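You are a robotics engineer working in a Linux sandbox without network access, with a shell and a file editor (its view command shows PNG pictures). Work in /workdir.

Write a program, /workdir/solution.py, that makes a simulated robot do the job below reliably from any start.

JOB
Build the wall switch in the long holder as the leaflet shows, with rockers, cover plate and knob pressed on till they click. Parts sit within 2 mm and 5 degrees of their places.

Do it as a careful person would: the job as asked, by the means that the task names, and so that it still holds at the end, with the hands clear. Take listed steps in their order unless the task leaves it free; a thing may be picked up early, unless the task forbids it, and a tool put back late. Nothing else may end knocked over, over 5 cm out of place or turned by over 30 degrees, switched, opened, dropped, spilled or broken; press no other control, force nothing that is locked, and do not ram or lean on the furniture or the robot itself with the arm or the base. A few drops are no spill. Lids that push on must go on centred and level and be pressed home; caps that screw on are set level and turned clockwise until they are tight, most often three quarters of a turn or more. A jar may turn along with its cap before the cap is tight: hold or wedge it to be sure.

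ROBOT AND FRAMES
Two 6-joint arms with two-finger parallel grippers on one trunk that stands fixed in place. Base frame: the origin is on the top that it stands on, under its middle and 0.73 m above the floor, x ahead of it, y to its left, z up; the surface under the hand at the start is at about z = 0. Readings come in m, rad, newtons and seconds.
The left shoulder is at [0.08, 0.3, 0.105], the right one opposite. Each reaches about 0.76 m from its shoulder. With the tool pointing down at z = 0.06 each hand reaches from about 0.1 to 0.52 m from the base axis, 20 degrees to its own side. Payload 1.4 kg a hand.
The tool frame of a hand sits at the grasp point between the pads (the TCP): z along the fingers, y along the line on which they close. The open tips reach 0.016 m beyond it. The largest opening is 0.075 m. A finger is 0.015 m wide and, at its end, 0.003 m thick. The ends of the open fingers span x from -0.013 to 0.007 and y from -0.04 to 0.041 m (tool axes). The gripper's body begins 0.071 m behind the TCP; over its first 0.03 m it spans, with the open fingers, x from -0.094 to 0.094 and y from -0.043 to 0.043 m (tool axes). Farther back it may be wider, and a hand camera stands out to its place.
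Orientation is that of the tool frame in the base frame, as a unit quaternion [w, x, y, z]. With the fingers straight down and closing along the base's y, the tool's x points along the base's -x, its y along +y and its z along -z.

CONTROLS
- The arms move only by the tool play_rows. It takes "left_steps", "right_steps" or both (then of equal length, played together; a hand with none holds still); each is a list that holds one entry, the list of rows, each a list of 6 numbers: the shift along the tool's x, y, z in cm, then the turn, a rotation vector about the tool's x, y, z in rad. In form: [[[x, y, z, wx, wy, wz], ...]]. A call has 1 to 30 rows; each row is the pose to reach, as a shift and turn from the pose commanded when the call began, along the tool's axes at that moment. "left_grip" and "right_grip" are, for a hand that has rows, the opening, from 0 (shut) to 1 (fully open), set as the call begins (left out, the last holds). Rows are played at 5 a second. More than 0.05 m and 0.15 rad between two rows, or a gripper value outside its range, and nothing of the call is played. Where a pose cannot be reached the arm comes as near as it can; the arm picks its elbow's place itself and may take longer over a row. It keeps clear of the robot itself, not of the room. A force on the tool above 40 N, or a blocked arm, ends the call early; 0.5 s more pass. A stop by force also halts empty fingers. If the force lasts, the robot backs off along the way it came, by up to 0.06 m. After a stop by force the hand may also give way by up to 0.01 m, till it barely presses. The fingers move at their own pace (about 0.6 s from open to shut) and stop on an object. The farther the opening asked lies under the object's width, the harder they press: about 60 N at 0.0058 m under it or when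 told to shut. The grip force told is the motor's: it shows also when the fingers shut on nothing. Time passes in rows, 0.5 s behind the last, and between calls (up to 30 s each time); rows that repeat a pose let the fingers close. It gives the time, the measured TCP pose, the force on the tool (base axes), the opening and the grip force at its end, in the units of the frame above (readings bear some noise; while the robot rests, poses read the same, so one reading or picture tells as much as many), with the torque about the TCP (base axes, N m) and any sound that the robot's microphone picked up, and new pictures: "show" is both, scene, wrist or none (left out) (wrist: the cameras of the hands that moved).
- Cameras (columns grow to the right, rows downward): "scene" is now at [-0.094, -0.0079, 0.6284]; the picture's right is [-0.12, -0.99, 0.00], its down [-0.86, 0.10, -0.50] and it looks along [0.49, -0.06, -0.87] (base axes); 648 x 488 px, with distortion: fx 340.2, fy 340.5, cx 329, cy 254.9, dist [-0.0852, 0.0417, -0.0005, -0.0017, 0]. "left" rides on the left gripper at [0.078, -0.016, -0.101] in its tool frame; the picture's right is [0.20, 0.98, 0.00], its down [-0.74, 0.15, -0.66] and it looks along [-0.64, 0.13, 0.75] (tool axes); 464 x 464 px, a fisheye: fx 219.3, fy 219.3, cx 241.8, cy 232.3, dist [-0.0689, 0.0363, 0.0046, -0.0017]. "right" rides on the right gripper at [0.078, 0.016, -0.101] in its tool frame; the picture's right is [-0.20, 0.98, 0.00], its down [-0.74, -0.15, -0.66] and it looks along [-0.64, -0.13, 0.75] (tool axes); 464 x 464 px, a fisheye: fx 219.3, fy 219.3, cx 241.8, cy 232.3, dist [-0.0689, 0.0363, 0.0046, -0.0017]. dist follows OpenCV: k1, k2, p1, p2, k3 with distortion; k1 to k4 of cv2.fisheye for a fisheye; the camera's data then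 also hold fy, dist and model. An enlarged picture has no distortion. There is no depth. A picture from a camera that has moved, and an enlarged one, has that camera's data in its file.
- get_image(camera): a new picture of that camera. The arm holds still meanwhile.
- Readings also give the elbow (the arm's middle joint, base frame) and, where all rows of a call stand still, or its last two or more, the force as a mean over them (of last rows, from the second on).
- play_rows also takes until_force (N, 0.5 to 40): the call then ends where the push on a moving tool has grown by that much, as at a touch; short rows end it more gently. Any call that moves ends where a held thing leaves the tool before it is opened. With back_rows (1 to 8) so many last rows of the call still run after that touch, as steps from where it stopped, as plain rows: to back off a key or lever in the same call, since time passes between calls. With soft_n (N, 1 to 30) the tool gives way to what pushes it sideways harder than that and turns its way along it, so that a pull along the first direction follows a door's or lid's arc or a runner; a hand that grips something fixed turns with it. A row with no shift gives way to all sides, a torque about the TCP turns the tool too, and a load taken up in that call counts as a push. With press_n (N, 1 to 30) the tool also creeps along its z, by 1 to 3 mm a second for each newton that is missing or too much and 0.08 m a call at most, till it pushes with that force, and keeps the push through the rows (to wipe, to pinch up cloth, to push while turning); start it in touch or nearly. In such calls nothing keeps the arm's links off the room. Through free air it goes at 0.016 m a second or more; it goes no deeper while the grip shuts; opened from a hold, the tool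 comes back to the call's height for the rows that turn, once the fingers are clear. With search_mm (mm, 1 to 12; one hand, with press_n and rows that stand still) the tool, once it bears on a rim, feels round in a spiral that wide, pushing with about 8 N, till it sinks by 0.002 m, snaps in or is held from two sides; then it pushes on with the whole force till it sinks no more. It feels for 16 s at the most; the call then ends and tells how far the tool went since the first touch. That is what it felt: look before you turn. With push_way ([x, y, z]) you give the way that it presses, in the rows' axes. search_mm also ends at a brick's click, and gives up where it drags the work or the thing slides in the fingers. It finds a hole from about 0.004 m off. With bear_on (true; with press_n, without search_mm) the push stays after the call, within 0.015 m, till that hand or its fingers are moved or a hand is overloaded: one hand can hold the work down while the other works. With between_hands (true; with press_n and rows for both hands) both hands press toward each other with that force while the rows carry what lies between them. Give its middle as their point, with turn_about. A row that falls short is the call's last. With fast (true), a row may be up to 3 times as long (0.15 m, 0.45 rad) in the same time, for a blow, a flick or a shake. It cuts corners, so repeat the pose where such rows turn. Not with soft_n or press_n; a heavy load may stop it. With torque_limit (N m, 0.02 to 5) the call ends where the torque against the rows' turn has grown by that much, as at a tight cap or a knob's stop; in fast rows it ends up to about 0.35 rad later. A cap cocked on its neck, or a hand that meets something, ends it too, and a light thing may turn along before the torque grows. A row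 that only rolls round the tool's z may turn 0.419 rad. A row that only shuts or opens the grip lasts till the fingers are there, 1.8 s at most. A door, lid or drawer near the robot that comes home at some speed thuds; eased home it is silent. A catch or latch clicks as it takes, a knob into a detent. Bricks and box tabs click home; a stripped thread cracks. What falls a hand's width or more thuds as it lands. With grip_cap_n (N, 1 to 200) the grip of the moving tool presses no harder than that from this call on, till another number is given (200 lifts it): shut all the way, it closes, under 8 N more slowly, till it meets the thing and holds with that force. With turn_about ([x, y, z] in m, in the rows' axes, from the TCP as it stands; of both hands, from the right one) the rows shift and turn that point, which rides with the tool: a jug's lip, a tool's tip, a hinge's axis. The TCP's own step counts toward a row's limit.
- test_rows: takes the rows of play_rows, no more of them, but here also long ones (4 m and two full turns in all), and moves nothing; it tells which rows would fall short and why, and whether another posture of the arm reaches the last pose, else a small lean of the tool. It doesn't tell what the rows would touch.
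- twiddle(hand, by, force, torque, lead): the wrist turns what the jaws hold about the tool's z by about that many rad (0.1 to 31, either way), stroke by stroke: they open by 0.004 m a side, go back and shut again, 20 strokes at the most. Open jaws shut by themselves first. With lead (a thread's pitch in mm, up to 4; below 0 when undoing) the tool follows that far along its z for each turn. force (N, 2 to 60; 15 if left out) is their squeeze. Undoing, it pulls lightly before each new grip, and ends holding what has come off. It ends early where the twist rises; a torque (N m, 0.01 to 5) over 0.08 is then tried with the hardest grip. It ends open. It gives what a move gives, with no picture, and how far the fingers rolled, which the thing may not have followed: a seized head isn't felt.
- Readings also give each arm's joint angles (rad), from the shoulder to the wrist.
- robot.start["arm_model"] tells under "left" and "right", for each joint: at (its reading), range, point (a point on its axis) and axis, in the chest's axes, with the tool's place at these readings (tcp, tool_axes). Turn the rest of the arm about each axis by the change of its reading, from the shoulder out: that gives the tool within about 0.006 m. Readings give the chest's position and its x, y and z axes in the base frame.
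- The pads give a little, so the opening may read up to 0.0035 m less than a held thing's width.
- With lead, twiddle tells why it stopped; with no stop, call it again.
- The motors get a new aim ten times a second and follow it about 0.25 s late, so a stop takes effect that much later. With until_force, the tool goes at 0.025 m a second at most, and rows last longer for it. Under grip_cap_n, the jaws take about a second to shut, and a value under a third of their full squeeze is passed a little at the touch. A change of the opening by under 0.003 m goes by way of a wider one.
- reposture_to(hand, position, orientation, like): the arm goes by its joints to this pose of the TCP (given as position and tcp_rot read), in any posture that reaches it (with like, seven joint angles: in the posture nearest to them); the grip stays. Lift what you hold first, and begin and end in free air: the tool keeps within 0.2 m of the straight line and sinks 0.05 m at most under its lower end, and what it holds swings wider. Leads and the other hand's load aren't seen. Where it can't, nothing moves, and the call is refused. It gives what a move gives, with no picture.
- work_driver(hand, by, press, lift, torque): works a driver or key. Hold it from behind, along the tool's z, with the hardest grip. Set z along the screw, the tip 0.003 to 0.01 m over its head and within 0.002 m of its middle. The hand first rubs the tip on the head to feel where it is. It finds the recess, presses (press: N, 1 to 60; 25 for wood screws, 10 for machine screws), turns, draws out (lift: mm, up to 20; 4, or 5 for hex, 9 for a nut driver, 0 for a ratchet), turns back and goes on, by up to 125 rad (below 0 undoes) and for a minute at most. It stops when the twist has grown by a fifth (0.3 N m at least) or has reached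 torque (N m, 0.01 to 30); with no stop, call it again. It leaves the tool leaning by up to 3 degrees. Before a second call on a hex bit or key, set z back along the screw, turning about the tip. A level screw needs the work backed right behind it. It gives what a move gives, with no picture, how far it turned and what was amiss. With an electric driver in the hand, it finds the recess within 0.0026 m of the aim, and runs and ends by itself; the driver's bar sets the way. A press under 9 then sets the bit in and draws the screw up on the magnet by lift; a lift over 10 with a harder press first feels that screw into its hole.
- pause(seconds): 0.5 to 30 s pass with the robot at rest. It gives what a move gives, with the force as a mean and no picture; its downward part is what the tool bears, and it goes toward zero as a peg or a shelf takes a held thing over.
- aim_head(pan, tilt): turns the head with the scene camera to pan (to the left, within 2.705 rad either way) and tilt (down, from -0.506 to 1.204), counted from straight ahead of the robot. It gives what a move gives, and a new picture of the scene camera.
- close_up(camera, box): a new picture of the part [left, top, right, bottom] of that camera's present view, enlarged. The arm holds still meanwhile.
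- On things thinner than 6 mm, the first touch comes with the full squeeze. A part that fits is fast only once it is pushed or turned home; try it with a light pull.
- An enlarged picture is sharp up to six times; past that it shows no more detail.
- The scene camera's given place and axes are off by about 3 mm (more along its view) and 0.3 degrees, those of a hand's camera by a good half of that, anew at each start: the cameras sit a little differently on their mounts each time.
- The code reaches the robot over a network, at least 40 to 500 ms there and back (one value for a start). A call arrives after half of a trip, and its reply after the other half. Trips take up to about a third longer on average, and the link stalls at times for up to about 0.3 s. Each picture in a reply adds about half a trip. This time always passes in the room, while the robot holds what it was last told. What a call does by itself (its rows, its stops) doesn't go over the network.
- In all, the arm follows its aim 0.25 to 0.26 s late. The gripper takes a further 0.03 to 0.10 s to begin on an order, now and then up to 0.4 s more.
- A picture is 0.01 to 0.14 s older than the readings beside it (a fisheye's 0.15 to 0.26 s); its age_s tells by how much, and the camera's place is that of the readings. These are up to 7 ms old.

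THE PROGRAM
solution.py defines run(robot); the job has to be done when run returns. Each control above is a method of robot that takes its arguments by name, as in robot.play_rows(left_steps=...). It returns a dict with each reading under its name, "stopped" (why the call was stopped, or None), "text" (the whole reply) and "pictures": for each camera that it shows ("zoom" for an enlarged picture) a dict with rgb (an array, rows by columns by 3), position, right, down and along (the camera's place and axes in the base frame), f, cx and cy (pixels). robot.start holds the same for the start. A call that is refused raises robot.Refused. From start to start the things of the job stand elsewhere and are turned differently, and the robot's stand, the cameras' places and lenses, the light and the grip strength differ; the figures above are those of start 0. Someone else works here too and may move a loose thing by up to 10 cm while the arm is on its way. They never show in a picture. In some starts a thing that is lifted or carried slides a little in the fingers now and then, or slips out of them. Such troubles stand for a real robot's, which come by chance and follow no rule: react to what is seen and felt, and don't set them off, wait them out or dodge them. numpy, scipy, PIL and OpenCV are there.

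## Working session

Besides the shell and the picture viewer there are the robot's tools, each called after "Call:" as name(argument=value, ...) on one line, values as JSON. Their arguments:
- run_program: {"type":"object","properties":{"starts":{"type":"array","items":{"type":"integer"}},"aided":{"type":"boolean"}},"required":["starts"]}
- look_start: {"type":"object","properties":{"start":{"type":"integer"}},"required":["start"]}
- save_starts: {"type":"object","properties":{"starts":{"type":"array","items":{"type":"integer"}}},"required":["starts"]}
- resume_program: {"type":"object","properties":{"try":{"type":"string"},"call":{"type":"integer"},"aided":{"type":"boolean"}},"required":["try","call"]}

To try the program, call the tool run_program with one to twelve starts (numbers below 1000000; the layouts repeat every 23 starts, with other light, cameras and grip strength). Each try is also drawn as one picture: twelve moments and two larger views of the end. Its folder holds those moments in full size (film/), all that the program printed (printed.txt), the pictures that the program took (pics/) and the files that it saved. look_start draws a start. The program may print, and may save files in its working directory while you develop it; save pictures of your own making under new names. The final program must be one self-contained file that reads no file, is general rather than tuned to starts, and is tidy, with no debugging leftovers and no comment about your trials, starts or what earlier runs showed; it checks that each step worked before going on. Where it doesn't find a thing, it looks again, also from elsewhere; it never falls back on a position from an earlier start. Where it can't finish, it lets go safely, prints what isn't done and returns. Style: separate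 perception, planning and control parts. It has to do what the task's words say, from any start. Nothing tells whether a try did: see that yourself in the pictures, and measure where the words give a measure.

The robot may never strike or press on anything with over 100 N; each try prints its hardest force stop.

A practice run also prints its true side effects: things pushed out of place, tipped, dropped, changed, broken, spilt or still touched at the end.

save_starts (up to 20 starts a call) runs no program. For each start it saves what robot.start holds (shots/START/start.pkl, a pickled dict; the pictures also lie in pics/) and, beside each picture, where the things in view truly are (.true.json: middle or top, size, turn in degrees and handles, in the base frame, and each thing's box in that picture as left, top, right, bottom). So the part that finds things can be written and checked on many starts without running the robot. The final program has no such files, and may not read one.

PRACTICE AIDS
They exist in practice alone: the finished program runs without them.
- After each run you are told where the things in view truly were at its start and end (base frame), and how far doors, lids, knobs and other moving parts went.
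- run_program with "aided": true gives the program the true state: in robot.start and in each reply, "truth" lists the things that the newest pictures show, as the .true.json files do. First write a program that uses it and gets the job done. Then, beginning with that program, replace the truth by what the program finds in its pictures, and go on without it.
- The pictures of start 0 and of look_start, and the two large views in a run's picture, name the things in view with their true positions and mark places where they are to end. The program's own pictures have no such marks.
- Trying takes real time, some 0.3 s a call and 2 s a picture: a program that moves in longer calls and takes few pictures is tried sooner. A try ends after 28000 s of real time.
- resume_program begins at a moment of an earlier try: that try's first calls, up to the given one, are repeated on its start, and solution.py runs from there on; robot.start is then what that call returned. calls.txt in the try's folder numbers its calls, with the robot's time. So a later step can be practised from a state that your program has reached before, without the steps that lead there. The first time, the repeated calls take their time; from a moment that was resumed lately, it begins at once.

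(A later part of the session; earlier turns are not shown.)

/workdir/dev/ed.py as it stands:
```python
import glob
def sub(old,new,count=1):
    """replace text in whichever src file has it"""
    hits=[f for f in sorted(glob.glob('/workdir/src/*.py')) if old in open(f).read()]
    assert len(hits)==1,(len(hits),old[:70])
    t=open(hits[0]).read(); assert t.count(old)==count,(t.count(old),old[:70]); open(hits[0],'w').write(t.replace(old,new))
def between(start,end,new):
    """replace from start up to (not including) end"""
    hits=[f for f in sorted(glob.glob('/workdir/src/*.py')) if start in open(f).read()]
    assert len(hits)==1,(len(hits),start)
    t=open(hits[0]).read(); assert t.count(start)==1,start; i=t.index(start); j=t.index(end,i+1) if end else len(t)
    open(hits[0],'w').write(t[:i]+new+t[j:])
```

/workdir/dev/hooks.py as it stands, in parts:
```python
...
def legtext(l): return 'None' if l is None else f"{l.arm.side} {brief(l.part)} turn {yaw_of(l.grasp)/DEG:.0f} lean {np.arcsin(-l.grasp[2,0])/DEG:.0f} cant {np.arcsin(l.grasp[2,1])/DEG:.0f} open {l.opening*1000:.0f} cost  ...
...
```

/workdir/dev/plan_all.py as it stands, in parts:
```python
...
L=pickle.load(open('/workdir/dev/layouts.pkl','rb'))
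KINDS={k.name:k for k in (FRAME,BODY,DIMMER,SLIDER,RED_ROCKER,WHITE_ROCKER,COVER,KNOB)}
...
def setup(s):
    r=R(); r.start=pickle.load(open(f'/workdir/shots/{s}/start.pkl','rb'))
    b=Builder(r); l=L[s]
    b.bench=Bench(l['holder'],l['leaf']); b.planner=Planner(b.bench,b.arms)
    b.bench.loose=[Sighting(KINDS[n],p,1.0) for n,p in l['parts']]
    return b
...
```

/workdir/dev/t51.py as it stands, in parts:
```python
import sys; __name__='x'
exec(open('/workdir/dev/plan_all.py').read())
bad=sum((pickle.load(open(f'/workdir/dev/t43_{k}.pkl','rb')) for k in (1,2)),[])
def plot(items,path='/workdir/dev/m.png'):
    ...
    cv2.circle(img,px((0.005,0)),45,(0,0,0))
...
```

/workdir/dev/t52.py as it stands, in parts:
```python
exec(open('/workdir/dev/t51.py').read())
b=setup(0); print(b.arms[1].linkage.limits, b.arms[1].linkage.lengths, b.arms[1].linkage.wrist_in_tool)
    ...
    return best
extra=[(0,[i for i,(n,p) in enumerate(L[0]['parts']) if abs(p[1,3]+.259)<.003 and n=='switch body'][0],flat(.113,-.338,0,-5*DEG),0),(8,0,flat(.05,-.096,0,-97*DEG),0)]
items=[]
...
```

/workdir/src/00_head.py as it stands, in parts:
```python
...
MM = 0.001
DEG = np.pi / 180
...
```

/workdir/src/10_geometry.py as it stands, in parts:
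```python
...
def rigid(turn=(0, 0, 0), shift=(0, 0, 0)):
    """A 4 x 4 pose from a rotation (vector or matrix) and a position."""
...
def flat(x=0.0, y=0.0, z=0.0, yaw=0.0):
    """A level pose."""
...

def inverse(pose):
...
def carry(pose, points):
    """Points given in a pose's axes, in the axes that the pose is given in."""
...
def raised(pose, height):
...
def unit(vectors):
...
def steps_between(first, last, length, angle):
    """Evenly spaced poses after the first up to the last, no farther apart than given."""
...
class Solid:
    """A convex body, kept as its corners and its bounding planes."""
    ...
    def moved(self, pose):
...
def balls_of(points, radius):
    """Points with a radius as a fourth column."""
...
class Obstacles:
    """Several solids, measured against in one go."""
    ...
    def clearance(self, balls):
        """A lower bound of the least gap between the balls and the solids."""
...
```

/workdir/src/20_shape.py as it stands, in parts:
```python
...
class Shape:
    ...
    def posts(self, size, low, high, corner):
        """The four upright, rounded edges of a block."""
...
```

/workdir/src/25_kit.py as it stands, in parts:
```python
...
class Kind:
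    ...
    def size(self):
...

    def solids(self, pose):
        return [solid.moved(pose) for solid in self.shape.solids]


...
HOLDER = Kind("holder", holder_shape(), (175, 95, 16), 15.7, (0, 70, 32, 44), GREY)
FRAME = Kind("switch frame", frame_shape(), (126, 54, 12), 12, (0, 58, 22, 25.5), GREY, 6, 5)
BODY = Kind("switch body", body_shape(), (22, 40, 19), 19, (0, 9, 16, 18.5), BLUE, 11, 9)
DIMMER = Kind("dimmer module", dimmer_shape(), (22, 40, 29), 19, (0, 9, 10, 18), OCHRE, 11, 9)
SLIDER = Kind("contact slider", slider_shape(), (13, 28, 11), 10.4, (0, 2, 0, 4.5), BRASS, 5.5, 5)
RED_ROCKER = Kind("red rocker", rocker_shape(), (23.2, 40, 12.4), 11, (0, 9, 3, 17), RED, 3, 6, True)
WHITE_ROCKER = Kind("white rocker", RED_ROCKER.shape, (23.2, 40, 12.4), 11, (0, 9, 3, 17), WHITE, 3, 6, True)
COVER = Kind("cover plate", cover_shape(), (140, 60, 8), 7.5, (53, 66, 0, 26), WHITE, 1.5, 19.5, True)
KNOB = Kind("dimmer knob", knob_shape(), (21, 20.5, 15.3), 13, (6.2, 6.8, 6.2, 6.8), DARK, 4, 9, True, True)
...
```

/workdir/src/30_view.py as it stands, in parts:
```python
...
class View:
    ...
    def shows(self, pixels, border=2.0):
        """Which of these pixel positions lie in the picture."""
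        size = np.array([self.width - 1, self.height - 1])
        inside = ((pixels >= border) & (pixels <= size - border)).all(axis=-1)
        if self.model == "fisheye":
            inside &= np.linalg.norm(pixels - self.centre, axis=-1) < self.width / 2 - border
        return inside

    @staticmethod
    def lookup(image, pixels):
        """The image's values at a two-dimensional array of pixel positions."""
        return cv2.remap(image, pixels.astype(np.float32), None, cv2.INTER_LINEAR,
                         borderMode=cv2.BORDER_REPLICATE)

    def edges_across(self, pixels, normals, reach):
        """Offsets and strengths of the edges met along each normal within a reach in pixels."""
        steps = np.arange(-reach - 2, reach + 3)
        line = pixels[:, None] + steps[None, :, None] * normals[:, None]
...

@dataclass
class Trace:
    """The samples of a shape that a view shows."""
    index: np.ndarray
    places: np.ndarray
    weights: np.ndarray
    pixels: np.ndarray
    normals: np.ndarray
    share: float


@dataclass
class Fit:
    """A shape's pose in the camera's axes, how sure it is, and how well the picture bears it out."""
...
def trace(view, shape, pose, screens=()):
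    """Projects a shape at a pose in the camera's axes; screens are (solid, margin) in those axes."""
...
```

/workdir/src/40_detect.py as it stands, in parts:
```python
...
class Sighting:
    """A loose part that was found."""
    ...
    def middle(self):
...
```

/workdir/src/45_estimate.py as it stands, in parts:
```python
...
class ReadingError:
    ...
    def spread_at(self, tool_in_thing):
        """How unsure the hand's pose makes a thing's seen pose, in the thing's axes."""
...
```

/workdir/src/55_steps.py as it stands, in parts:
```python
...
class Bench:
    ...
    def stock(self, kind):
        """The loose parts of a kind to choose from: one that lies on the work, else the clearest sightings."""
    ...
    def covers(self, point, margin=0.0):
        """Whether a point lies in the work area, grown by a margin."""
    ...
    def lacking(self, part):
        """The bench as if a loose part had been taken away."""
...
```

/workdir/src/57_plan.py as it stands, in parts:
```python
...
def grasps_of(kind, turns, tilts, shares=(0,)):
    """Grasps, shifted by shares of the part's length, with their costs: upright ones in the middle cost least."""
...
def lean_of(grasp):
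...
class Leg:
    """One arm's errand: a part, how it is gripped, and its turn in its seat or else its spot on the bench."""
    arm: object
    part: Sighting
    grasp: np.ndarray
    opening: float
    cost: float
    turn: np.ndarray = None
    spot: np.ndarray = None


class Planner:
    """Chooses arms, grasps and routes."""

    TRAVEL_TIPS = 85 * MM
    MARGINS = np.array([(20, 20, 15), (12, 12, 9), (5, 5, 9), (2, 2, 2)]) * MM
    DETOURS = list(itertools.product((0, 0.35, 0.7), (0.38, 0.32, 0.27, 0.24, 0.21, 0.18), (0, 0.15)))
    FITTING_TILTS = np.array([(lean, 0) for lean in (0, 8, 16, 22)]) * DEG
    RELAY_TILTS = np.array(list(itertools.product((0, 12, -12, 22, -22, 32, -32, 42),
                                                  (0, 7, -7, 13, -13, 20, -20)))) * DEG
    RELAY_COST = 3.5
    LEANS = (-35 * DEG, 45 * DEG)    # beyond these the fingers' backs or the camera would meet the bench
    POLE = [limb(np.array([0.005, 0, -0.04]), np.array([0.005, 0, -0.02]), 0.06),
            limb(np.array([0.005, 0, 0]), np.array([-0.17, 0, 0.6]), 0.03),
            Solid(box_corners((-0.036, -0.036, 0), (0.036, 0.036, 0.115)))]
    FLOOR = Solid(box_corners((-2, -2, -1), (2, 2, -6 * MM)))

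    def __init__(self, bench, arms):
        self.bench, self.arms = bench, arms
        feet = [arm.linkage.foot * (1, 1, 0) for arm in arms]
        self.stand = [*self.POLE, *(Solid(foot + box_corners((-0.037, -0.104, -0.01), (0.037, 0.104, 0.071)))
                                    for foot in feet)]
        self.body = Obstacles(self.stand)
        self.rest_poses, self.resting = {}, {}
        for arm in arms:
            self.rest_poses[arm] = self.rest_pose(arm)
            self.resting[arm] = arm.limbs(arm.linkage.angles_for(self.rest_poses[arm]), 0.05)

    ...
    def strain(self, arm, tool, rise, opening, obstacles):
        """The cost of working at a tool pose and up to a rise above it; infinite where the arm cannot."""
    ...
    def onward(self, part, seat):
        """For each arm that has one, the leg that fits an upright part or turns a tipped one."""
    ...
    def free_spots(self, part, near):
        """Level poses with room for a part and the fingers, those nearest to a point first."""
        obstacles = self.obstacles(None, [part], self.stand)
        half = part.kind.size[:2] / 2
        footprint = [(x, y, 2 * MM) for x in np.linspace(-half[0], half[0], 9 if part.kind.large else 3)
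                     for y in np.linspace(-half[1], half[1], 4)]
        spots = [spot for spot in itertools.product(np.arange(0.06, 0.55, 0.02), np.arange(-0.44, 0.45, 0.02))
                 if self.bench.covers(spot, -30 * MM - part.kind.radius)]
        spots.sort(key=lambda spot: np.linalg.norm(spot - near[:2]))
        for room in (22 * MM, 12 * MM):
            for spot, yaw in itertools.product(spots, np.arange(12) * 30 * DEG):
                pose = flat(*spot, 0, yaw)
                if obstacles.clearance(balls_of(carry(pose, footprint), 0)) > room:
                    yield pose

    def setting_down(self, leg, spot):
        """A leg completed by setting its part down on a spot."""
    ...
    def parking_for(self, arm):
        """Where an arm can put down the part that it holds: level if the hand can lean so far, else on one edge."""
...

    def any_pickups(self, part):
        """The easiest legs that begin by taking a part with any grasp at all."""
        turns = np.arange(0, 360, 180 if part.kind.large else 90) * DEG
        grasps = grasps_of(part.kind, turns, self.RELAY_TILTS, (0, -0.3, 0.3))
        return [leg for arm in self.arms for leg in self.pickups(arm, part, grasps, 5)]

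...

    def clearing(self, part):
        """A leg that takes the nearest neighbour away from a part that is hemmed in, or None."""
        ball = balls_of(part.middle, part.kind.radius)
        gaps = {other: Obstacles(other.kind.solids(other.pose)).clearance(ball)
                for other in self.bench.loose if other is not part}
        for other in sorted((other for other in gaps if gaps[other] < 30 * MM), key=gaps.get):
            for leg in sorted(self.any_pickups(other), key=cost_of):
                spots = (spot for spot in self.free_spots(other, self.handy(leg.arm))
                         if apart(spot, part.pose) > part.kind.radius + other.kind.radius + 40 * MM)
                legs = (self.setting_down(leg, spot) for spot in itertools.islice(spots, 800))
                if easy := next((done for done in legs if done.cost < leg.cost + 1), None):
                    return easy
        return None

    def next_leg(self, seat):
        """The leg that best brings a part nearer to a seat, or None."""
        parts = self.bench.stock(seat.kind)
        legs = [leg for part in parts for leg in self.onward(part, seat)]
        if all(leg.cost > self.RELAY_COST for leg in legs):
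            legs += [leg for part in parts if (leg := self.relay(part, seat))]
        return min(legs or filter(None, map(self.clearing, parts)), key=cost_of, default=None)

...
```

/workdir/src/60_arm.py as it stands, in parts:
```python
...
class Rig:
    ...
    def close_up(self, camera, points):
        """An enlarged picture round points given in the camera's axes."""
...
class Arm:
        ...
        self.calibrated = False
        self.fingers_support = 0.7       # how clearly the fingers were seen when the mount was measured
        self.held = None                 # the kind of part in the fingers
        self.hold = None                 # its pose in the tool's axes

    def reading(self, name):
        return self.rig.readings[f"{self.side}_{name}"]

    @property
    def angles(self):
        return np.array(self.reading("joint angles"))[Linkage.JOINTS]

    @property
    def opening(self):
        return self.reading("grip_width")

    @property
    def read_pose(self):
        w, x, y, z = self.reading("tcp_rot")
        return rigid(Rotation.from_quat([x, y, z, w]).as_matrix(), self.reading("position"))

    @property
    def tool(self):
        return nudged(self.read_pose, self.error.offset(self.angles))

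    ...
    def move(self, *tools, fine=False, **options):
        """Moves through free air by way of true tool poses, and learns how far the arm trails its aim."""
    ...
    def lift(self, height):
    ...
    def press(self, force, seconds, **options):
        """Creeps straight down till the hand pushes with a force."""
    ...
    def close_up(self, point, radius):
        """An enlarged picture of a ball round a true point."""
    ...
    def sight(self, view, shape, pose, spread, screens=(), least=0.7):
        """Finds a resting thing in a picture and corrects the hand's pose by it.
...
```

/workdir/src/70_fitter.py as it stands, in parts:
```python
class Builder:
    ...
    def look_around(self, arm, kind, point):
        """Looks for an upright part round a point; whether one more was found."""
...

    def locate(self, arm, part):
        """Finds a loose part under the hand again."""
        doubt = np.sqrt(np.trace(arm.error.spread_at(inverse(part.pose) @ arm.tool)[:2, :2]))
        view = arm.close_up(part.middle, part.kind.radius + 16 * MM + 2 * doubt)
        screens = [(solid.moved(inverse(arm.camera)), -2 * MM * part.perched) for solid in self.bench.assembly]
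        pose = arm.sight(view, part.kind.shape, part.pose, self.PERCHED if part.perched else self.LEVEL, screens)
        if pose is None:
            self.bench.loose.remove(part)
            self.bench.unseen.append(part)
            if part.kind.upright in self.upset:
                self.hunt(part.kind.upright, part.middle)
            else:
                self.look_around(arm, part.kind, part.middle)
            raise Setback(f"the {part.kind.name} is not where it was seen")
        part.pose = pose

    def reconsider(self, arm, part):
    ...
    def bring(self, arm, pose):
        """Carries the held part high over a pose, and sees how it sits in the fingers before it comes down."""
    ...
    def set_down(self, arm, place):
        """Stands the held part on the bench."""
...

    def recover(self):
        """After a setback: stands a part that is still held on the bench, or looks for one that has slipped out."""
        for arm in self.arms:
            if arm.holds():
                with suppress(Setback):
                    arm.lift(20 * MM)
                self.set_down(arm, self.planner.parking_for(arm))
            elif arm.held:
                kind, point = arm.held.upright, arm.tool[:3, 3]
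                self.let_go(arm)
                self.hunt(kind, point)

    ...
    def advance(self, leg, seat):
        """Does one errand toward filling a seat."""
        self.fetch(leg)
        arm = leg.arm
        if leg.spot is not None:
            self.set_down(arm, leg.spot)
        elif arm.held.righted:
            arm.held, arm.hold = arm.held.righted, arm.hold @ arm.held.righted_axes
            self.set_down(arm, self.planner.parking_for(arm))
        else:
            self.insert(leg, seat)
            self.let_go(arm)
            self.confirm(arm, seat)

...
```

View /workdir/dev/m.png

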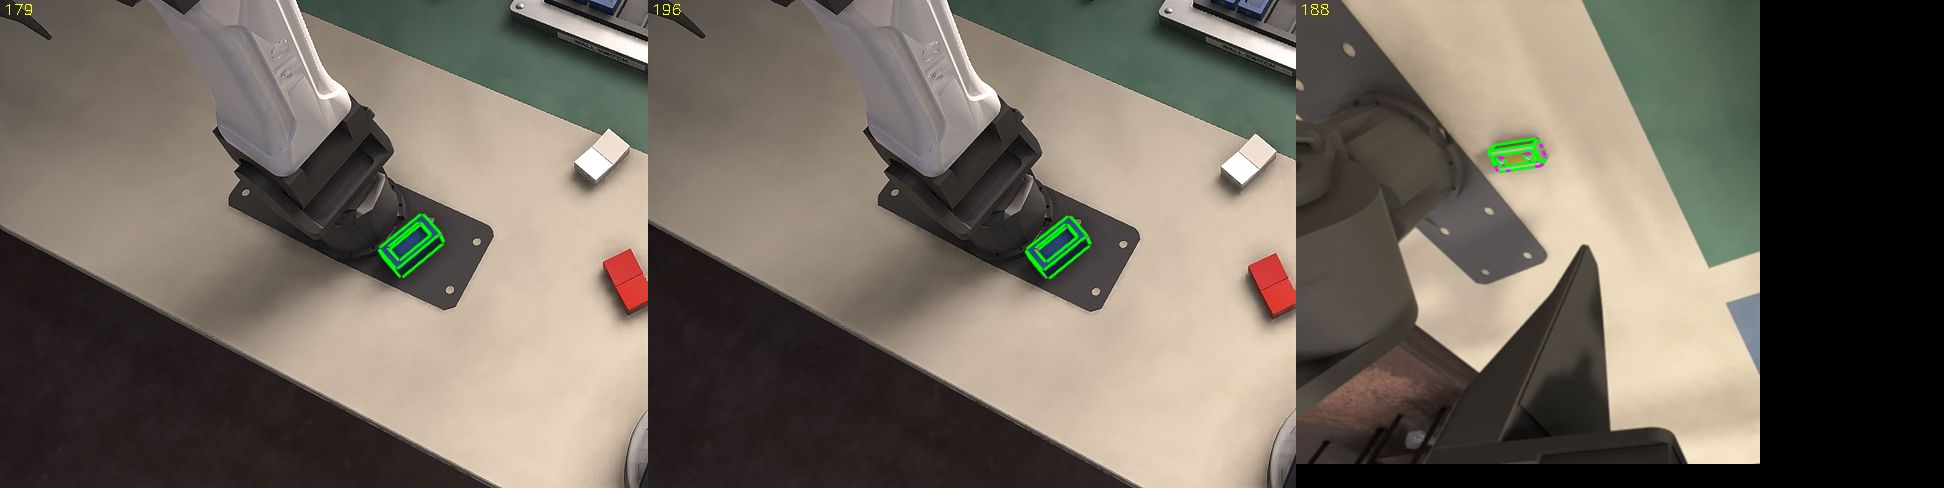

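```bash
cd /workdir && export OMP_NUM_THREADS=1 OPENBLAS_NUM_THREADS=1 && cat > dev/e.py <<'E'
exec(open('/workdir/dev/ed.py').read())
sub('''    def solids(self, pose):
        return [solid.moved(pose) for solid in self.shape.solids]
''','''    @property
    def footprint(self):
        """Points spread over the ground that the part covers."""
        xs, ys = np.linspace(-0.5, 0.5, 11 if self.large else 3), np.linspace(-0.5, 0.5, 5)
        return np.array([(x * self.size[0], y * self.size[1], 2 * MM) for x in xs for y in ys])

    def solids(self, pose):
        return [solid.moved(pose) for solid in self.shape.solids]
''')
sub('''        half = part.kind.size[:2] / 2
        footprint = [(x, y, 2 * MM) for x in np.linspace(-half[0], half[0], 9 if part.kind.large else 3)
                     for y in np.linspace(-half[1], half[1], 4)]
''','''        footprint = part.kind.footprint
''')
sub('''@dataclass
class Leg:
    """One arm's errand: a part, how it is gripped, and its turn in its seat or else its spot on the bench."""
''','''@dataclass
class Stroke:
    """A push that frees a part: where the held cover plate comes down beside it, and how it slides from there."""
    part: Sighting
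    start: np.ndarray
    slide: np.ndarray
    cost: float


@dataclass
class Leg:
    """One arm's errand: a part, how it is gripped, and its turn in its seat, its spot on the bench or its stroke."""
''')
sub('''    spot: np.ndarray = None

''','''    spot: np.ndarray = None
    stroke: Stroke = None

''')
sub('''        self.body = Obstacles(self.stand)
''','''        self.posts = [post((0.005, 0, 0), 0.046), *(post(foot, 0.037) for foot in feet)]
        self.body = Obstacles(self.stand)
''')
sub('''@dataclass
class Stroke:''','''def post(foot, radius):
    """An upright round solid."""
    return Solid([np.add(foot, (radius * np.cos(angle), radius * np.sin(angle), z))
                  for angle in np.arange(16) * np.pi / 8 for z in (-0.01, 0.07)])


@dataclass
class Stroke:''')
between('''    def any_pickups(self, part):''','''    def clearing(self, part):''','''    def any_pickups(self, part, count=5):
        """The easiest legs that begin by taking a part with any grasp at all."""
        turns = np.arange(0, 360, 180 if part.kind.large else 90) * DEG
        shares = (0, -0.3, 0.3, -0.43, 0.43) if part.kind.large else (0, -0.3, 0.3)
        grasps = grasps_of(part.kind, turns, self.RELAY_TILTS, shares)
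        return [leg for arm in self.arms for leg in self.pickups(arm, part, grasps, count)]

    def relay(self, part, onward):
        """The easiest leg that moves a part to a spot from which it has an easy onward leg, or None."""
        pickups = self.any_pickups(part)
        between = np.mean([arm.linkage.foot for arm in self.arms], axis=0) + (0.17, 0, 0)
        legs = []
        for spot in itertools.islice(self.free_spots(part, between), 1200 if pickups else 0):
            with self.bench.lacking(part):
                further = min(map(cost_of, onward(Sighting(part.kind, spot, 1.0))), default=np.inf)
            if further < self.RELAY_COST:
                leg = min((self.setting_down(leg, spot) for leg in pickups), key=cost_of)
                if leg.cost < np.inf:
                    legs.append(replace(leg, cost=leg.cost + further + self.RELAY_COST))
            if len(legs) >= 18:
                break
        return min(legs, key=cost_of, default=None)

    def errand(self, parts, onward):
        """The easiest of the parts' onward legs, or of the relays that lead to one; None if there is none."""
        legs = [leg for part in parts for leg in onward(part)]
        if all(leg.cost > self.RELAY_COST for leg in legs):
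            legs += [leg for part in parts if (leg := self.relay(part, onward))]
        return min(legs, key=cost_of, default=None)

    def strokes(self, part):
        """The ways to push a part, with an edge of the cover plate, to where a hand can take it."""
        obstacles = Obstacles([*self.bench.solids([part]), *self.posts])

        def room(kind, pose, shifts):
            return obstacles.clearance(balls_of(carry(pose, kind.footprint) + shifts[:, None], 0))

        for heading, length in itertools.product(np.arange(24) * 15 * DEG, (0.05, 0.08, 0.11)):
            shifts = np.linspace(0, length * flat(yaw=heading)[:3, 0], 9)
            slide = rigid(shift=shifts[-1])
            end = Sighting(part.kind, slide @ part.pose, 1.0)
            if room(part.kind, part.pose, shifts[2:]) < -2 * MM or not self.bench.covers(end.middle, -0.02):
                continue
            with self.bench.lacking(part):
                further = min(map(cost_of, self.any_pickups(end, 1)), default=np.inf)
            for skew, side, bite, quarter in itertools.product((0, -15, 15, -30, 30), (-1, 1), (6, 12, 20), (0, 1)) if further < 12 else ():
                face = flat(*part.middle[:2], 0, heading + skew * DEG)
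                behind = carry(inverse(face) @ part.pose, part.kind.corners)[:, 0].min() - 8 * MM
                depth, breadth = np.roll(COVER.size[:2], quarter) / 2
                start = face @ flat(behind - depth, side * (breadth - bite * MM), 0, quarter * np.pi / 2)
                if (gap := room(COVER, start, shifts)) > 0:
                    yield Stroke(part, start, slide, further / 2 + abs(skew) / 15 + 24 / bite + 12 * MM / (gap + 3 * MM))

''')
between('''        legs = [leg for part in parts for leg in self.onward(part, seat)]
        if all''','''    @staticmethod
    def drawn_in''','''        leg = self.errand(parts, functools.partial(self.onward, seat=seat))
        return leg or min(filter(None, map(self.clearing, parts)), key=cost_of, default=None)

''')
E
python dev/e.py && cat > dev/t55.py <<'E'
exec(open('/workdir/dev/t51.py').read())
def idx(s,name,near): return min((i for i,(n,p) in enumerate(L[s]['parts']) if n==name),key=lambda i:np.linalg.norm(L[s]['parts'][i][1][:2,3]-near))
def ex(s,name,x,y,yaw): return (s%23,idx(s%23,name,(x,y)),flat(x,y,0,yaw*DEG),0)
extra=[ex(92,'switch body',.113,-.338,-5),ex(100,'switch frame',.05,-.096,-97),ex(62,'switch body',.054,.25,70),ex(54,'contact slider',.121,-.332,60)]
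ORDER=[FRAME,BODY,DIMMER,SLIDER,RED_ROCKER,WHITE_ROCKER,COVER,KNOB]
def case(s,i,pose):
    b=setup(s); p=b.bench.loose[i]; p.pose=pose; k=ORDER.index(p.kind)
    b.bench.loose=[q for q in b.bench.loose if q is p or ORDER.index(q.kind)>k]
    seats=[t for t in b.bench.empty if ORDER.index(t.kind)<=k]
    for t in seats[:-1]: t.pose=t.place
    return b,p,seats[-1]
b=setup(0); posts=Obstacles(b.planner.posts)
cases=extra+[c for c in bad if posts.clearance(balls_of(carry(c[2],KINDS[L[c[0]]['parts'][c[1]][0]].footprint),0))>-2*MM]
E
cat > dev/t56.py <<'E'
exec(open('/workdir/dev/t55.py').read())
print(len(cases))
for n,(s,i,pose,h) in list(enumerate(cases))[int(sys.argv[1])::2]:
    b,p,seat=case(s,i,pose); P=b.planner; t=time.time()
    c=min(map(cost_of,P.any_pickups(p)),default=np.inf); t1=time.time()-t
    out=f'{n} L{s} {p.kind.name[-6:]} {(pose[:2,3]*1000).round()} pick {c:.1f} ({t1:.1f}s)'
    cover=next(iter(b.bench.stock(COVER)),None)
    if c>12 and cover and cover is not p:
      with b.bench.lacking(cover):
        S=sorted(P.strokes(p),key=cost_of); out+=f' strokes {len(S)} ({time.time()-t:.0f}s)'
        best=(np.inf,)
        for a in b.arms:
            ob=P.obstacles(a,[p],[P.FLOOR])
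            for g,gc in grasps_of(COVER,(0,np.pi),[(0,0),(12*DEG,0),(-12*DEG,0)],(-.38,.38)):
                for st in S:
                    if st.cost+gc>best[0]: break
                    c=st.cost+gc+P.strain(a,st.start@g,.04,.06,ob)
                    if c<best[0]: c+=P.strain(a,st.slide@st.start@g,.04,.06,ob)
                    if c<best[0]:
                        d=unit(st.slide[:3,3]); loc=carry(inverse(st.start),p.middle)
                        best=(c,a.side,'lean',round(lean_of(g)/DEG),'blade',round(inverse(g)[0,3]*1000),'part in cover',(loc[:2]*1000).round(),'slide',(st.slide[:2,3]*1000).round(),'dir in cover',(st.start[:3,:3].T@d)[:2],'sc %.1f'%st.cost)
        out+=' %.1f '%best[0]+' '.join(map(str,best[1:]))+f' ({time.time()-t:.0f}s)'
    print(out,flush=True)
E
(timeout 550 python dev/t56.py 0 > /tmp/a0 2>&1 & timeout 550 python dev/t56.py 1 > /tmp/a1 2>&1; wait); sort -n /tmp/a0 /tmp/a1
```

```text
0 L0 h body [ 113. -338.] pick inf (0.9s) strokes 213 (33s) 11.1 right lean -12 blade 50 part in cover [101.  10.] slide [43. 25.] dir in cover [ 0.87 -0.5 ] sc 6.7 (36s)
1 L8  frame [ 50. -96.] pick 10.2 (0.8s)
2 L16 h body [ 54. 250.] pick inf (1.5s) strokes 77 (37s) 9.0 left lean -12 blade 50 part in cover [101.  18.] slide [ 95. -55.] dir in cover [ 0.87 -0.5 ] sc 5.0 (37s)
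3 L8 slider [ 121. -332.] pick inf (0.5s) strokes 525 (18s) 5.7 right lean -12 blade 50 part in cover [ 50. -44.] slide [55. 95.] dir in cover [ 0. -1.] sc 2.0 (19s)
4 L0  frame [ 35. 112.] pick inf (1.7s) strokes 523 (16s) 4.8 left lean 0 blade 52 part in cover [122. -10.] slide [ 69. -40.] dir in cover [1. 0.] sc 2.1 (16s)
5 L0 h body [ 120. -329.] pick inf (1.3s) strokes 152 (32s) 11.2 right lean -12 blade 50 part in cover [100.  10.] slide [43. 25.] dir in cover [ 0.87 -0.5 ] sc 6.2 (34s)
6 L3 h body [ 124. -312.] pick inf (1.1s) strokes 438 (29s) 5.5 right lean 0 blade 52 part in cover [-50. -59.] slide [  -0. -110.] dir in cover [ 0.26 -0.97] sc 2.8 (29s)
7 L3 h body [ 107. -213.] pick inf (1.3s) strokes 476 (42s) 6.9 right lean 0 blade 52 part in cover [101.  10.] slide [ 0. 80.] dir in cover [ 0.87 -0.5 ] sc 4.2 (47s)
8 L4 h body [  73. -245.] pick inf (1.1s) strokes 231 (38s) 7.5 right lean 0 blade 52 part in cover [-50. -59.] slide [110.   0.] dir in cover [ 0.5  -0.87] sc 4.1 (40s)
9 L5 slider [103. 217.] pick inf (0.5s) strokes 1000 (26s) 4.2 left lean 0 blade 52 part in cover [ 50. -52.] slide [95. 55.] dir in cover [ 0. -1.] sc 1.6 (26s)
10 L6 h body [  28. -182.] pick inf (1.5s) strokes 936 (36s) 4.0 right lean 0 blade 52 part in cover [ 96. -10.] slide [110.   0.] dir in cover [1. 0.] sc 1.4 (39s)
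11 L10 slider [  78. -243.] pick inf (0.4s) strokes 349 (26s) 6.3 right lean 0 blade 52 part in cover [-50. -53.] slide [106. -28.] dir in cover [ 0.26 -0.97] sc 3.7 (29s)
12 L10 slider [  53. -196.] pick inf (0.7s) strokes 952 (25s) 4.8 right lean 0 blade 52 part in cover [ 89. -10.] slide [80.  0.] dir in cover [1. 0.] sc 2.0 (28s)
13 L10 slider [  48. -217.] pick inf (0.6s) strokes 628 (23s) 5.7 right lean 0 blade 52 part in cover [ 88. -10.] slide [77. 21.] dir in cover [0.97 0.26] sc 2.6 (25s)
14 L10 module [  39. -369.] pick inf (0.8s) strokes 284 (25s) 5.0 right lean 0 blade 52 part in cover [ 50. -61.] slide [106. -28.] dir in cover [ 0. -1.] sc 2.3 (25s)
15 L11 rocker [  48. -192.] pick inf (0.7s) strokes 998 (27s) 5.4 right lean 0 blade 52 part in cover [ 99. -10.] slide [69. 40.] dir in cover [0.97 0.26] sc 2.8 (30s)
16 L11 rocker [ 141. -299.] pick inf (0.5s) strokes 863 (21s) 4.3 right lean 0 blade 52 part in cover [-50. -55.] slide [  -0. -110.] dir in cover [ 0. -1.] sc 1.7 (23s)
17 L12 module [ 118. -321.] pick inf (0.9s) strokes 257 (27s) 6.6 right lean 0 blade 52 part in cover [92. 10.] slide [55. 95.] dir in cover [ 0.87 -0.5 ] sc 3.9 (27s)
18 L17  plate [106. 205.] pick inf (0.3s)
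19 L18 h body [ 117. -278.] pick inf (1.0s) strokes 208 (37s) 7.4 right lean 0 blade 52 part in cover [98. 10.] slide [ 0. 80.] dir in cover [ 0.87 -0.5 ] sc 4.8 (38s)
20 L20 rocker [ 130. -287.] pick inf (0.5s) strokes 258 (15s) 5.2 right lean 0 blade 52 part in cover [ 58. -60.] slide [  0. 110.] dir in cover [ 0. -1.] sc 2.5 (16s)
21 L20 rocker [ 137. -262.] pick 11.3 (0.7s)
22 L21 rocker [  91. -234.] pick inf (0.7s) strokes 450 (22s) 6.2 right lean -12 blade 50 part in cover [-50. -61.] slide [ 95. -55.] dir in cover [-0. -1.] sc 2.5 (24s)
23 L22 r knob [ 22. -59.] pick inf (1.8s)
24 L2  frame [  55. -166.] pick inf (2.0s) strokes 929 (35s) 4.6 right lean 0 blade 52 part in cover [136. -10.] slide [110.   0.] dir in cover [1. 0.] sc 2.0 (40s)
25 L2 r knob [  70. -207.] pick inf (1.5s)
26 L3 h body [ 100. -241.] pick inf (1.4s) strokes 236 (40s) 7.9 right lean 0 blade 52 part in cover [100.  10.] slide [-28. 106.] dir in cover [ 0.87 -0.5 ] sc 5.2 (42s)
27 L3 rocker [  39. -178.] pick inf (0.7s) strokes 953 (20s) 4.5 right lean 0 blade 52 part in cover [ 91. -10.] slide [80.  0.] dir in cover [1. 0.] sc 1.8 (20s)
28 L5 slider [101. 254.] pick inf (0.6s) strokes 343 (24s) 5.5 left lean 0 blade 52 part in cover [ 58. -52.] slide [95. 55.] dir in cover [ 0. -1.] sc 2.8 (24s)
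29 L5 slider [ 78. 247.] pick inf (0.6s) strokes 250 (24s) 6.2 left lean 0 blade 52 part in cover [ 50. -53.] slide [106.  28.] dir in cover [-0.26 -0.97] sc 3.6 (24s)
30 L9 h body [ 10. -66.] pick inf (1.8s) strokes 212 (13s) 6.5 right lean 0 blade 52 part in cover [95. 10.] slide [80.  0.] dir in cover [ 0.87 -0.5 ] sc 3.8 (16s)
31 L10 module [  40. -353.] pick inf (0.7s) strokes 163 (20s) 7.4 right lean -12 blade 50 part in cover [ 58. -59.] slide [ 95. -55.] dir in cover [-0. -1.] sc 3.7 (20s)
32 L11 rocker [ 115. -328.] pick inf (0.5s) strokes 402 (17s) 6.7 right lean -12 blade 50 part in cover [ 58. -61.] slide [78. 78.] dir in cover [ 0. -1.] sc 3.0 (18s)
33 L12 h body [ 666. -163.] pick inf (0.3s) strokes 104 (5s) inf  (5s)
34 L16 h body [ 69. 202.] pick inf (1.6s) strokes 600 (47s) 5.2 left lean 0 blade 52 part in cover [101.  10.] slide [ 48. -13.] dir in cover [ 0.97 -0.26] sc 2.5 (47s)
35 L17  plate [117. 237.] pick 11.9 (0.4s)
36 L18 slider [ 43. -38.] pick inf (0.9s) strokes 177 (15s) 7.8 left lean 0 blade 52 part in cover [ 58. -53.] slide [55. 95.] dir in cover [-0.5  -0.87] sc 5.1 (15s)
37 L19 h body [656. -59.] pick inf (0.2s) strokes 9 (1s) inf  (1s)
38 L19 rocker [125. 325.] pick inf (0.4s) strokes 544 (20s) 5.7 left lean -12 blade 50 part in cover [-50. -58.] slide [ 55. -95.] dir in cover [-0. -1.] sc 2.0 (20s)
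39 L19 rocker [122. 332.] pick inf (0.7s) strokes 565 (18s) 5.2 left lean 0 blade 52 part in cover [-58. -59.] slide [ 55. -95.] dir in cover [-0. -1.] sc 2.5 (19s)
41 L20 rocker [  76. -195.] pick inf (0.7s) strokes 1140 (26s) 4.8 right lean 0 blade 52 part in cover [ 50. -60.] slide [-78.  78.] dir in cover [-0. -1.] sc 2.1 (28s)
43 L21 rocker [  97. -220.] pick inf (0.7s) strokes 706 (27s) 6.4 right lean 0 blade 52 part in cover [100.  10.] slide [-21.  77.] dir in cover [ 0.87 -0.5 ] sc 3.7 (29s)
44
44
```

```bash
cd /workdir && export OMP_NUM_THREADS=1 OPENBLAS_NUM_THREADS=1 && cat > dev/e.py <<'E'
exec(open('/workdir/dev/ed.py').read())
between('''@dataclass
class Stroke:''','''@dataclass
class Leg:''','''@dataclass
class Stroke:
    """A push that frees a part: where the part is to end, and from where to where the held cover plate slides."""
    part: Sighting
    goal: np.ndarray
    start: np.ndarray
    end: np.ndarray
    cost: float


''')
between('''    def strokes(self, part):''','''    def clearing(self, part):''','''    def ways_out(self, part, obstacles):
        """The straight shifts that take a part to where a hand can grip it, each with the cost of that grasp."""
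        for heading, length in itertools.product(np.arange(24) * 15 * DEG, (0.05, 0.08, 0.11)):
            shift = length * flat(yaw=heading)[:3, 0]
            goal = Sighting(part.kind, rigid(shift=shift) @ part.pose, 1.0)
            room = room_to_slide(part.kind, rigid(shift=shift / 4) @ part.pose, goal.pose, obstacles)
            if room > -2 * MM and self.bench.covers(goal.middle, -20 * MM):
                with self.bench.lacking(part):
                    cost = min(map(cost_of, self.any_pickups(goal, 1)), default=np.inf)
                if cost < self.HOPELESS / 1.5:
                    yield shift, cost

    def strokes(self, part):
        """The ways to push a part into the open with an edge of the cover plate."""
        obstacles, posts = Obstacles([*self.bench.solids([part]), *self.posts]), Obstacles(self.posts)
        for (shift, cost), (skew, side, bite, quarter) in itertools.product(self.ways_out(part, obstacles), self.EDGES):
            face = flat(*part.middle[:2], 0, np.arctan2(shift[1], shift[0]) + skew)
            rear = carry(inverse(face) @ part.pose, part.kind.corners)[:, 0].min()
            depth, breadth = np.roll(COVER.size[:2], quarter) / 2
            touch = face @ flat(rear - depth, side * (breadth - bite), 0, quarter * np.pi / 2)
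            slide = rigid(shift=shift)
            for lead in (10 * MM, 30 * MM, 55 * MM):
                ends = rigid(shift=-lead * unit(shift)) @ touch, slide @ touch
                if min(room_to_slide(COVER, end, end, posts) for end in ends) > self.OVERHANG:
                    if (room := room_to_slide(COVER, *ends, obstacles)) > 0:
                        risk = abs(skew) / (10 * DEG) + 30 * MM / bite + 12 * MM / (room + 3 * MM)
                        yield Stroke(part, slide @ part.pose, *ends, cost / 2 + risk)
                    break

    def best_stroke(self, arm, grasp, strokes):
        """The easiest of these strokes for an arm that holds the cover plate with a grasp."""
        obstacles = self.obstacles(arm, [strokes[0].part], [self.FLOOR])
        best = replace(strokes[0], cost=np.inf)
        for stroke in itertools.takewhile(lambda stroke: stroke.cost < best.cost, sorted(strokes, key=cost_of)):
            cost = stroke.cost + max(self.strain(arm, pose @ grasp, 40 * MM, COVER.size[1], obstacles)
                                     for pose in np.linspace(stroke.start, stroke.end, 5))
            best = min(best, replace(stroke, cost=cost), key=cost_of)
        return best

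    def raking(self, part):
        """A leg toward pushing a part out of a corner with the cover plate, or None."""
        cover = next((cover for cover in self.bench.stock(COVER) if cover is not part), None)
        if cover is None:
            return None
        grasps = [grasp for grasp, _ in grasps_of(COVER, (0, np.pi), self.RAKING_TILTS, (-0.38, 0.38))]
        with self.bench.lacking(cover):
            strokes = list(self.strokes(part))
            plans = [(arm, grasp, stroke) for arm, grasp in itertools.product(self.arms, grasps if strokes else ())
                     if (stroke := self.best_stroke(arm, grasp, strokes)).cost < np.inf]
        least = min((stroke.cost for _, _, stroke in plans), default=None)

        def onward(rake):
            return [replace(leg, stroke=stroke) for arm, grasp, stroke in plans
                    for leg in self.pickups(arm, rake, [(grasp, stroke.cost - least)], 1)]

        return self.errand([cover] if plans else [], onward)

''')
sub('''        return leg or min(filter(None, map(self.clearing, parts)), key=cost_of, default=None)
''','''        if leg and leg.cost < self.HOPELESS:
            return leg
        return next(filter(None, (remedy(part) for remedy in (self.clearing, self.raking) for part in parts)), leg)
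''')
sub('''    RELAY_COST = 3.5
''','''    RAKING_TILTS = np.array([(0, 0), (-12, 0)]) * DEG
    RELAY_COST = 3.5
    HOPELESS = 18.0                  # a leg that costs more than this is the last resort
    OVERHANG = 35 * MM               # how far a shoulder stands out over its foot
    # How the cover plate may meet a part: askew to the push, from which side, how far past its middle, by which edge.
    EDGES = list(itertools.product(np.array([0, -12, 12, -24, 24]) * DEG, (-1, 1), np.array([7, 13, 22]) * MM, (0, 1)))
''')
sub('''@dataclass
class Stroke:''','''def room_to_slide(kind, start, end, obstacles):
    """The least gap that a part keeps while it slides straight from one pose to another."""
    return obstacles.clearance(balls_of(np.linspace(carry(start, kind.footprint), carry(end, kind.footprint), 9), 0))


@dataclass
class Stroke:''')
between('''    def locate(self, arm, part):''','''            self.bench.loose.remove(part)
            self.bench.unseen''','''    def glimpse(self, arm, part):
        """Corrects a hand's pose by a loose part; whether the part is where it was seen."""
        doubt = np.sqrt(np.trace(arm.error.spread_at(inverse(part.pose) @ arm.tool)[:2, :2]))
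        view = arm.close_up(part.middle, part.kind.radius + 16 * MM + 2 * doubt)
        hiding = self.bench.assembly + (arm.held.solids(arm.tool @ arm.hold) if arm.held else [])
        screens = [(solid.moved(inverse(arm.camera)), -2 * MM * part.perched) for solid in hiding]
        pose = arm.sight(view, part.kind.shape, part.pose, self.PERCHED if part.perched else self.LEVEL, screens)
        if pose is not None:
            part.pose = pose
        return pose is not None

    def locate(self, arm, part):
        """Finds a loose part under the hand again; if it has gone, it looks for it."""
        if not self.glimpse(arm, part):
''')
sub('''is not where it was seen")
        part.pose = pose
''','''is not where it was seen")
''')
sub('''    def recover(self):''','''    def rake(self, arm, stroke):
        """Pushes a part out of a corner with the held cover plate, puts the plate down and finds the part again."""
        part = stroke.part
        self.bring(arm, stroke.start)
        for height in (40 * MM, 6 * MM):
            with suppress(Setback):
                self.glimpse(arm, part)
            arm.move(raised(stroke.start, height) @ inverse(arm.hold), fine=True)
        arm.press(3, 2.4)
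        level = (arm.tool @ arm.hold)[2, 3] + 2.5 * MM
        way = [raised(pose, level) @ inverse(arm.hold) for pose in steps_between(stroke.start, stroke.end, 5 * MM, 1.0)]
        part.pose = stroke.goal
        arm.move(*way, way[-3], until_force=25)
        arm.lift(30 * MM)
        self.set_down(arm, self.planner.parking_for(arm))
        self.bench.loose.remove(part)
        self.look_around(arm, part.kind.upright, part.middle)

    def recover(self):''')
sub('''        elif arm.held.righted:
''','''        elif leg.stroke:
            self.rake(arm, leg.stroke)
        elif arm.held.righted:
''')
E
python dev/e.py && cat > dev/t56.py <<'E'
exec(open('/workdir/dev/t55.py').read())
for n in (range(int(sys.argv[1]),len(cases),2) if len(sys.argv)==2 else map(int,sys.argv[1:])):
    s,i,pose,h=cases[n]
    b,p,seat=case(s,i,pose); P=b.planner; t=time.time()
    out=f'{n} L{s} {p.kind.name[-6:]} {(pose[:2,3]*1000).round()}'
    for k in range(4):
        leg=P.next_leg(seat); out+=' | '+legtext(leg)
        if leg is None or leg.part is p: break
        if leg.stroke:
            st=leg.stroke; sl=(st.end-st.start)[:3,3]
            out+=f' blade {inverse(leg.grasp)[0,3]*1000:.0f} in cover {(carry(inverse(st.start),p.middle)[:2]*1000).round()} slide {(sl[:2]*1000).round()} dir {(st.start[:3,:3].T@unit(sl))[:2]} sc {st.cost:.1f}'; break
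        leg.part.pose=leg.spot
    print(out,f'({time.time()-t:.0f}s)',flush=True)
E
(timeout 570 python dev/t56.py 0 > /tmp/a0 2>&1 & timeout 570 python dev/t56.py 1 > /tmp/a1 2>&1; wait); sort -n /tmp/a0 /tmp/a1
```

```text
0 L0 h body [ 113. -338.] | l  plate@363,182 t0 ln-0 o75 c3.5 RELAY[180.   0. 120.] | r  plate@180,0 t0 ln-12 o75 c0.0 blade 50 in cover [143.  -5.] slide [91. 52.] dir [ 0.91 -0.41] sc 10.8 (74s)
1 L8  frame [ 50. -96.] | r  frame@50,-96 t0 ln-0 o70 c13.7 RELAY[ 140.  -80. -120.] (6s)
2 L16 h body [ 54. 250.] | l  plate@294,525 t0 ln-12 o75 c1.3 blade 50 in cover [143.   1.] slide [130. -35.] dir [ 0.91 -0.41] sc 11.2 (42s)
3 L8 slider [ 121. -332.] | r  plate@136,164 t180 ln-12 o75 c1.3 blade 50 in cover [-57. -95.] slide [ -43. -159.] dir [ 0. -1.] sc 3.9 (28s)
4 L0  frame [ 35. 112.] | l  plate@363,182 t0 ln-12 o75 c0.0 blade 50 in cover [109.  -8.] slide [116. -31.] dir [ 1. -0.] sc 2.0 (38s)
5 L0 h body [ 120. -329.] | NONE (34s)
6 L3 h body [ 124. -312.] | l  plate@356,194 t0 ln-0 o75 c3.5 RELAY[180. -20. 120.] | r  plate@180,-20 t0 ln-12 o75 c0.0 blade 50 in cover [ 51. -80.] slide [ 36. 135.] dir [-0.21 -0.98] sc 4.1 (80s)
7 L3 h body [ 107. -213.] | l  plate@356,194 t0 ln-0 o75 c3.5 RELAY[180. -20. 120.] | r  plate@180,-20 t0 ln-12 o75 c0.0 blade 50 in cover [98.  8.] slide [-78.  45.] dir [1. 0.] sc 5.0 (112s)
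8 L4 h body [  73. -245.] | l  plate@382,270 t180 ln-0 o75 c3.5 RELAY[ 220. -100.    0.] | r  plate@220,-100 t180 ln-12 o75 c0.0 blade 50 in cover [-36. -77.] slide [135. -36.] dir [ 0.41 -0.91] sc 6.3 (91s)
9 L5 slider [103. 217.] | l  plate@427,461 t180 ln-0 o75 c3.5 RELAY[200.   0.   0.] | l  plate@200,0 t0 ln-0 o75 c0.0 blade 52 in cover [ 48. -54.] slide [104.  60.] dir [ 0. -1.] sc 1.8 (103s)
10 L6 h body [  28. -182.] | l  plate@414,419 t180 ln-0 o75 c3.5 RELAY[160.   0. 180.] | r  plate@160,0 t0 ln-12 o75 c0.0 blade 50 in cover [98. -8.] slide [120.   0.] dir [1. 0.] sc 1.7 (144s)
11 L10 slider [  78. -243.] | l  plate@231,187 t180 ln-0 o75 c3.5 RELAY[220.  20.  30.] | r  plate@220,20 t180 ln-0 o75 c0.0 blade 52 in cover [-45. -72.] slide [121. -70.] dir [ 0.41 -0.91] sc 6.1 (72s)
13 L10 slider [  48. -217.] | l  plate@231,187 t180 ln-0 o75 c4.3 RELAY[ 220.   20. -150.] | r  plate@220,20 t0 ln-0 o75 c0.8 blade 52 in cover [109.   4.] slide [106.  28.] dir [0.91 0.41] sc 5.0 (74s)
15 L11 rocker [  48. -192.] | l  plate@427,105 t0 ln-0 o75 c3.5 RELAY[ 220.   20. -150.] | r  plate@220,20 t0 ln-0 o75 c0.0 blade 52 in cover [101.  -8.] slide [58. 16.] dir [ 1. -0.] sc 3.2 (125s)
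```

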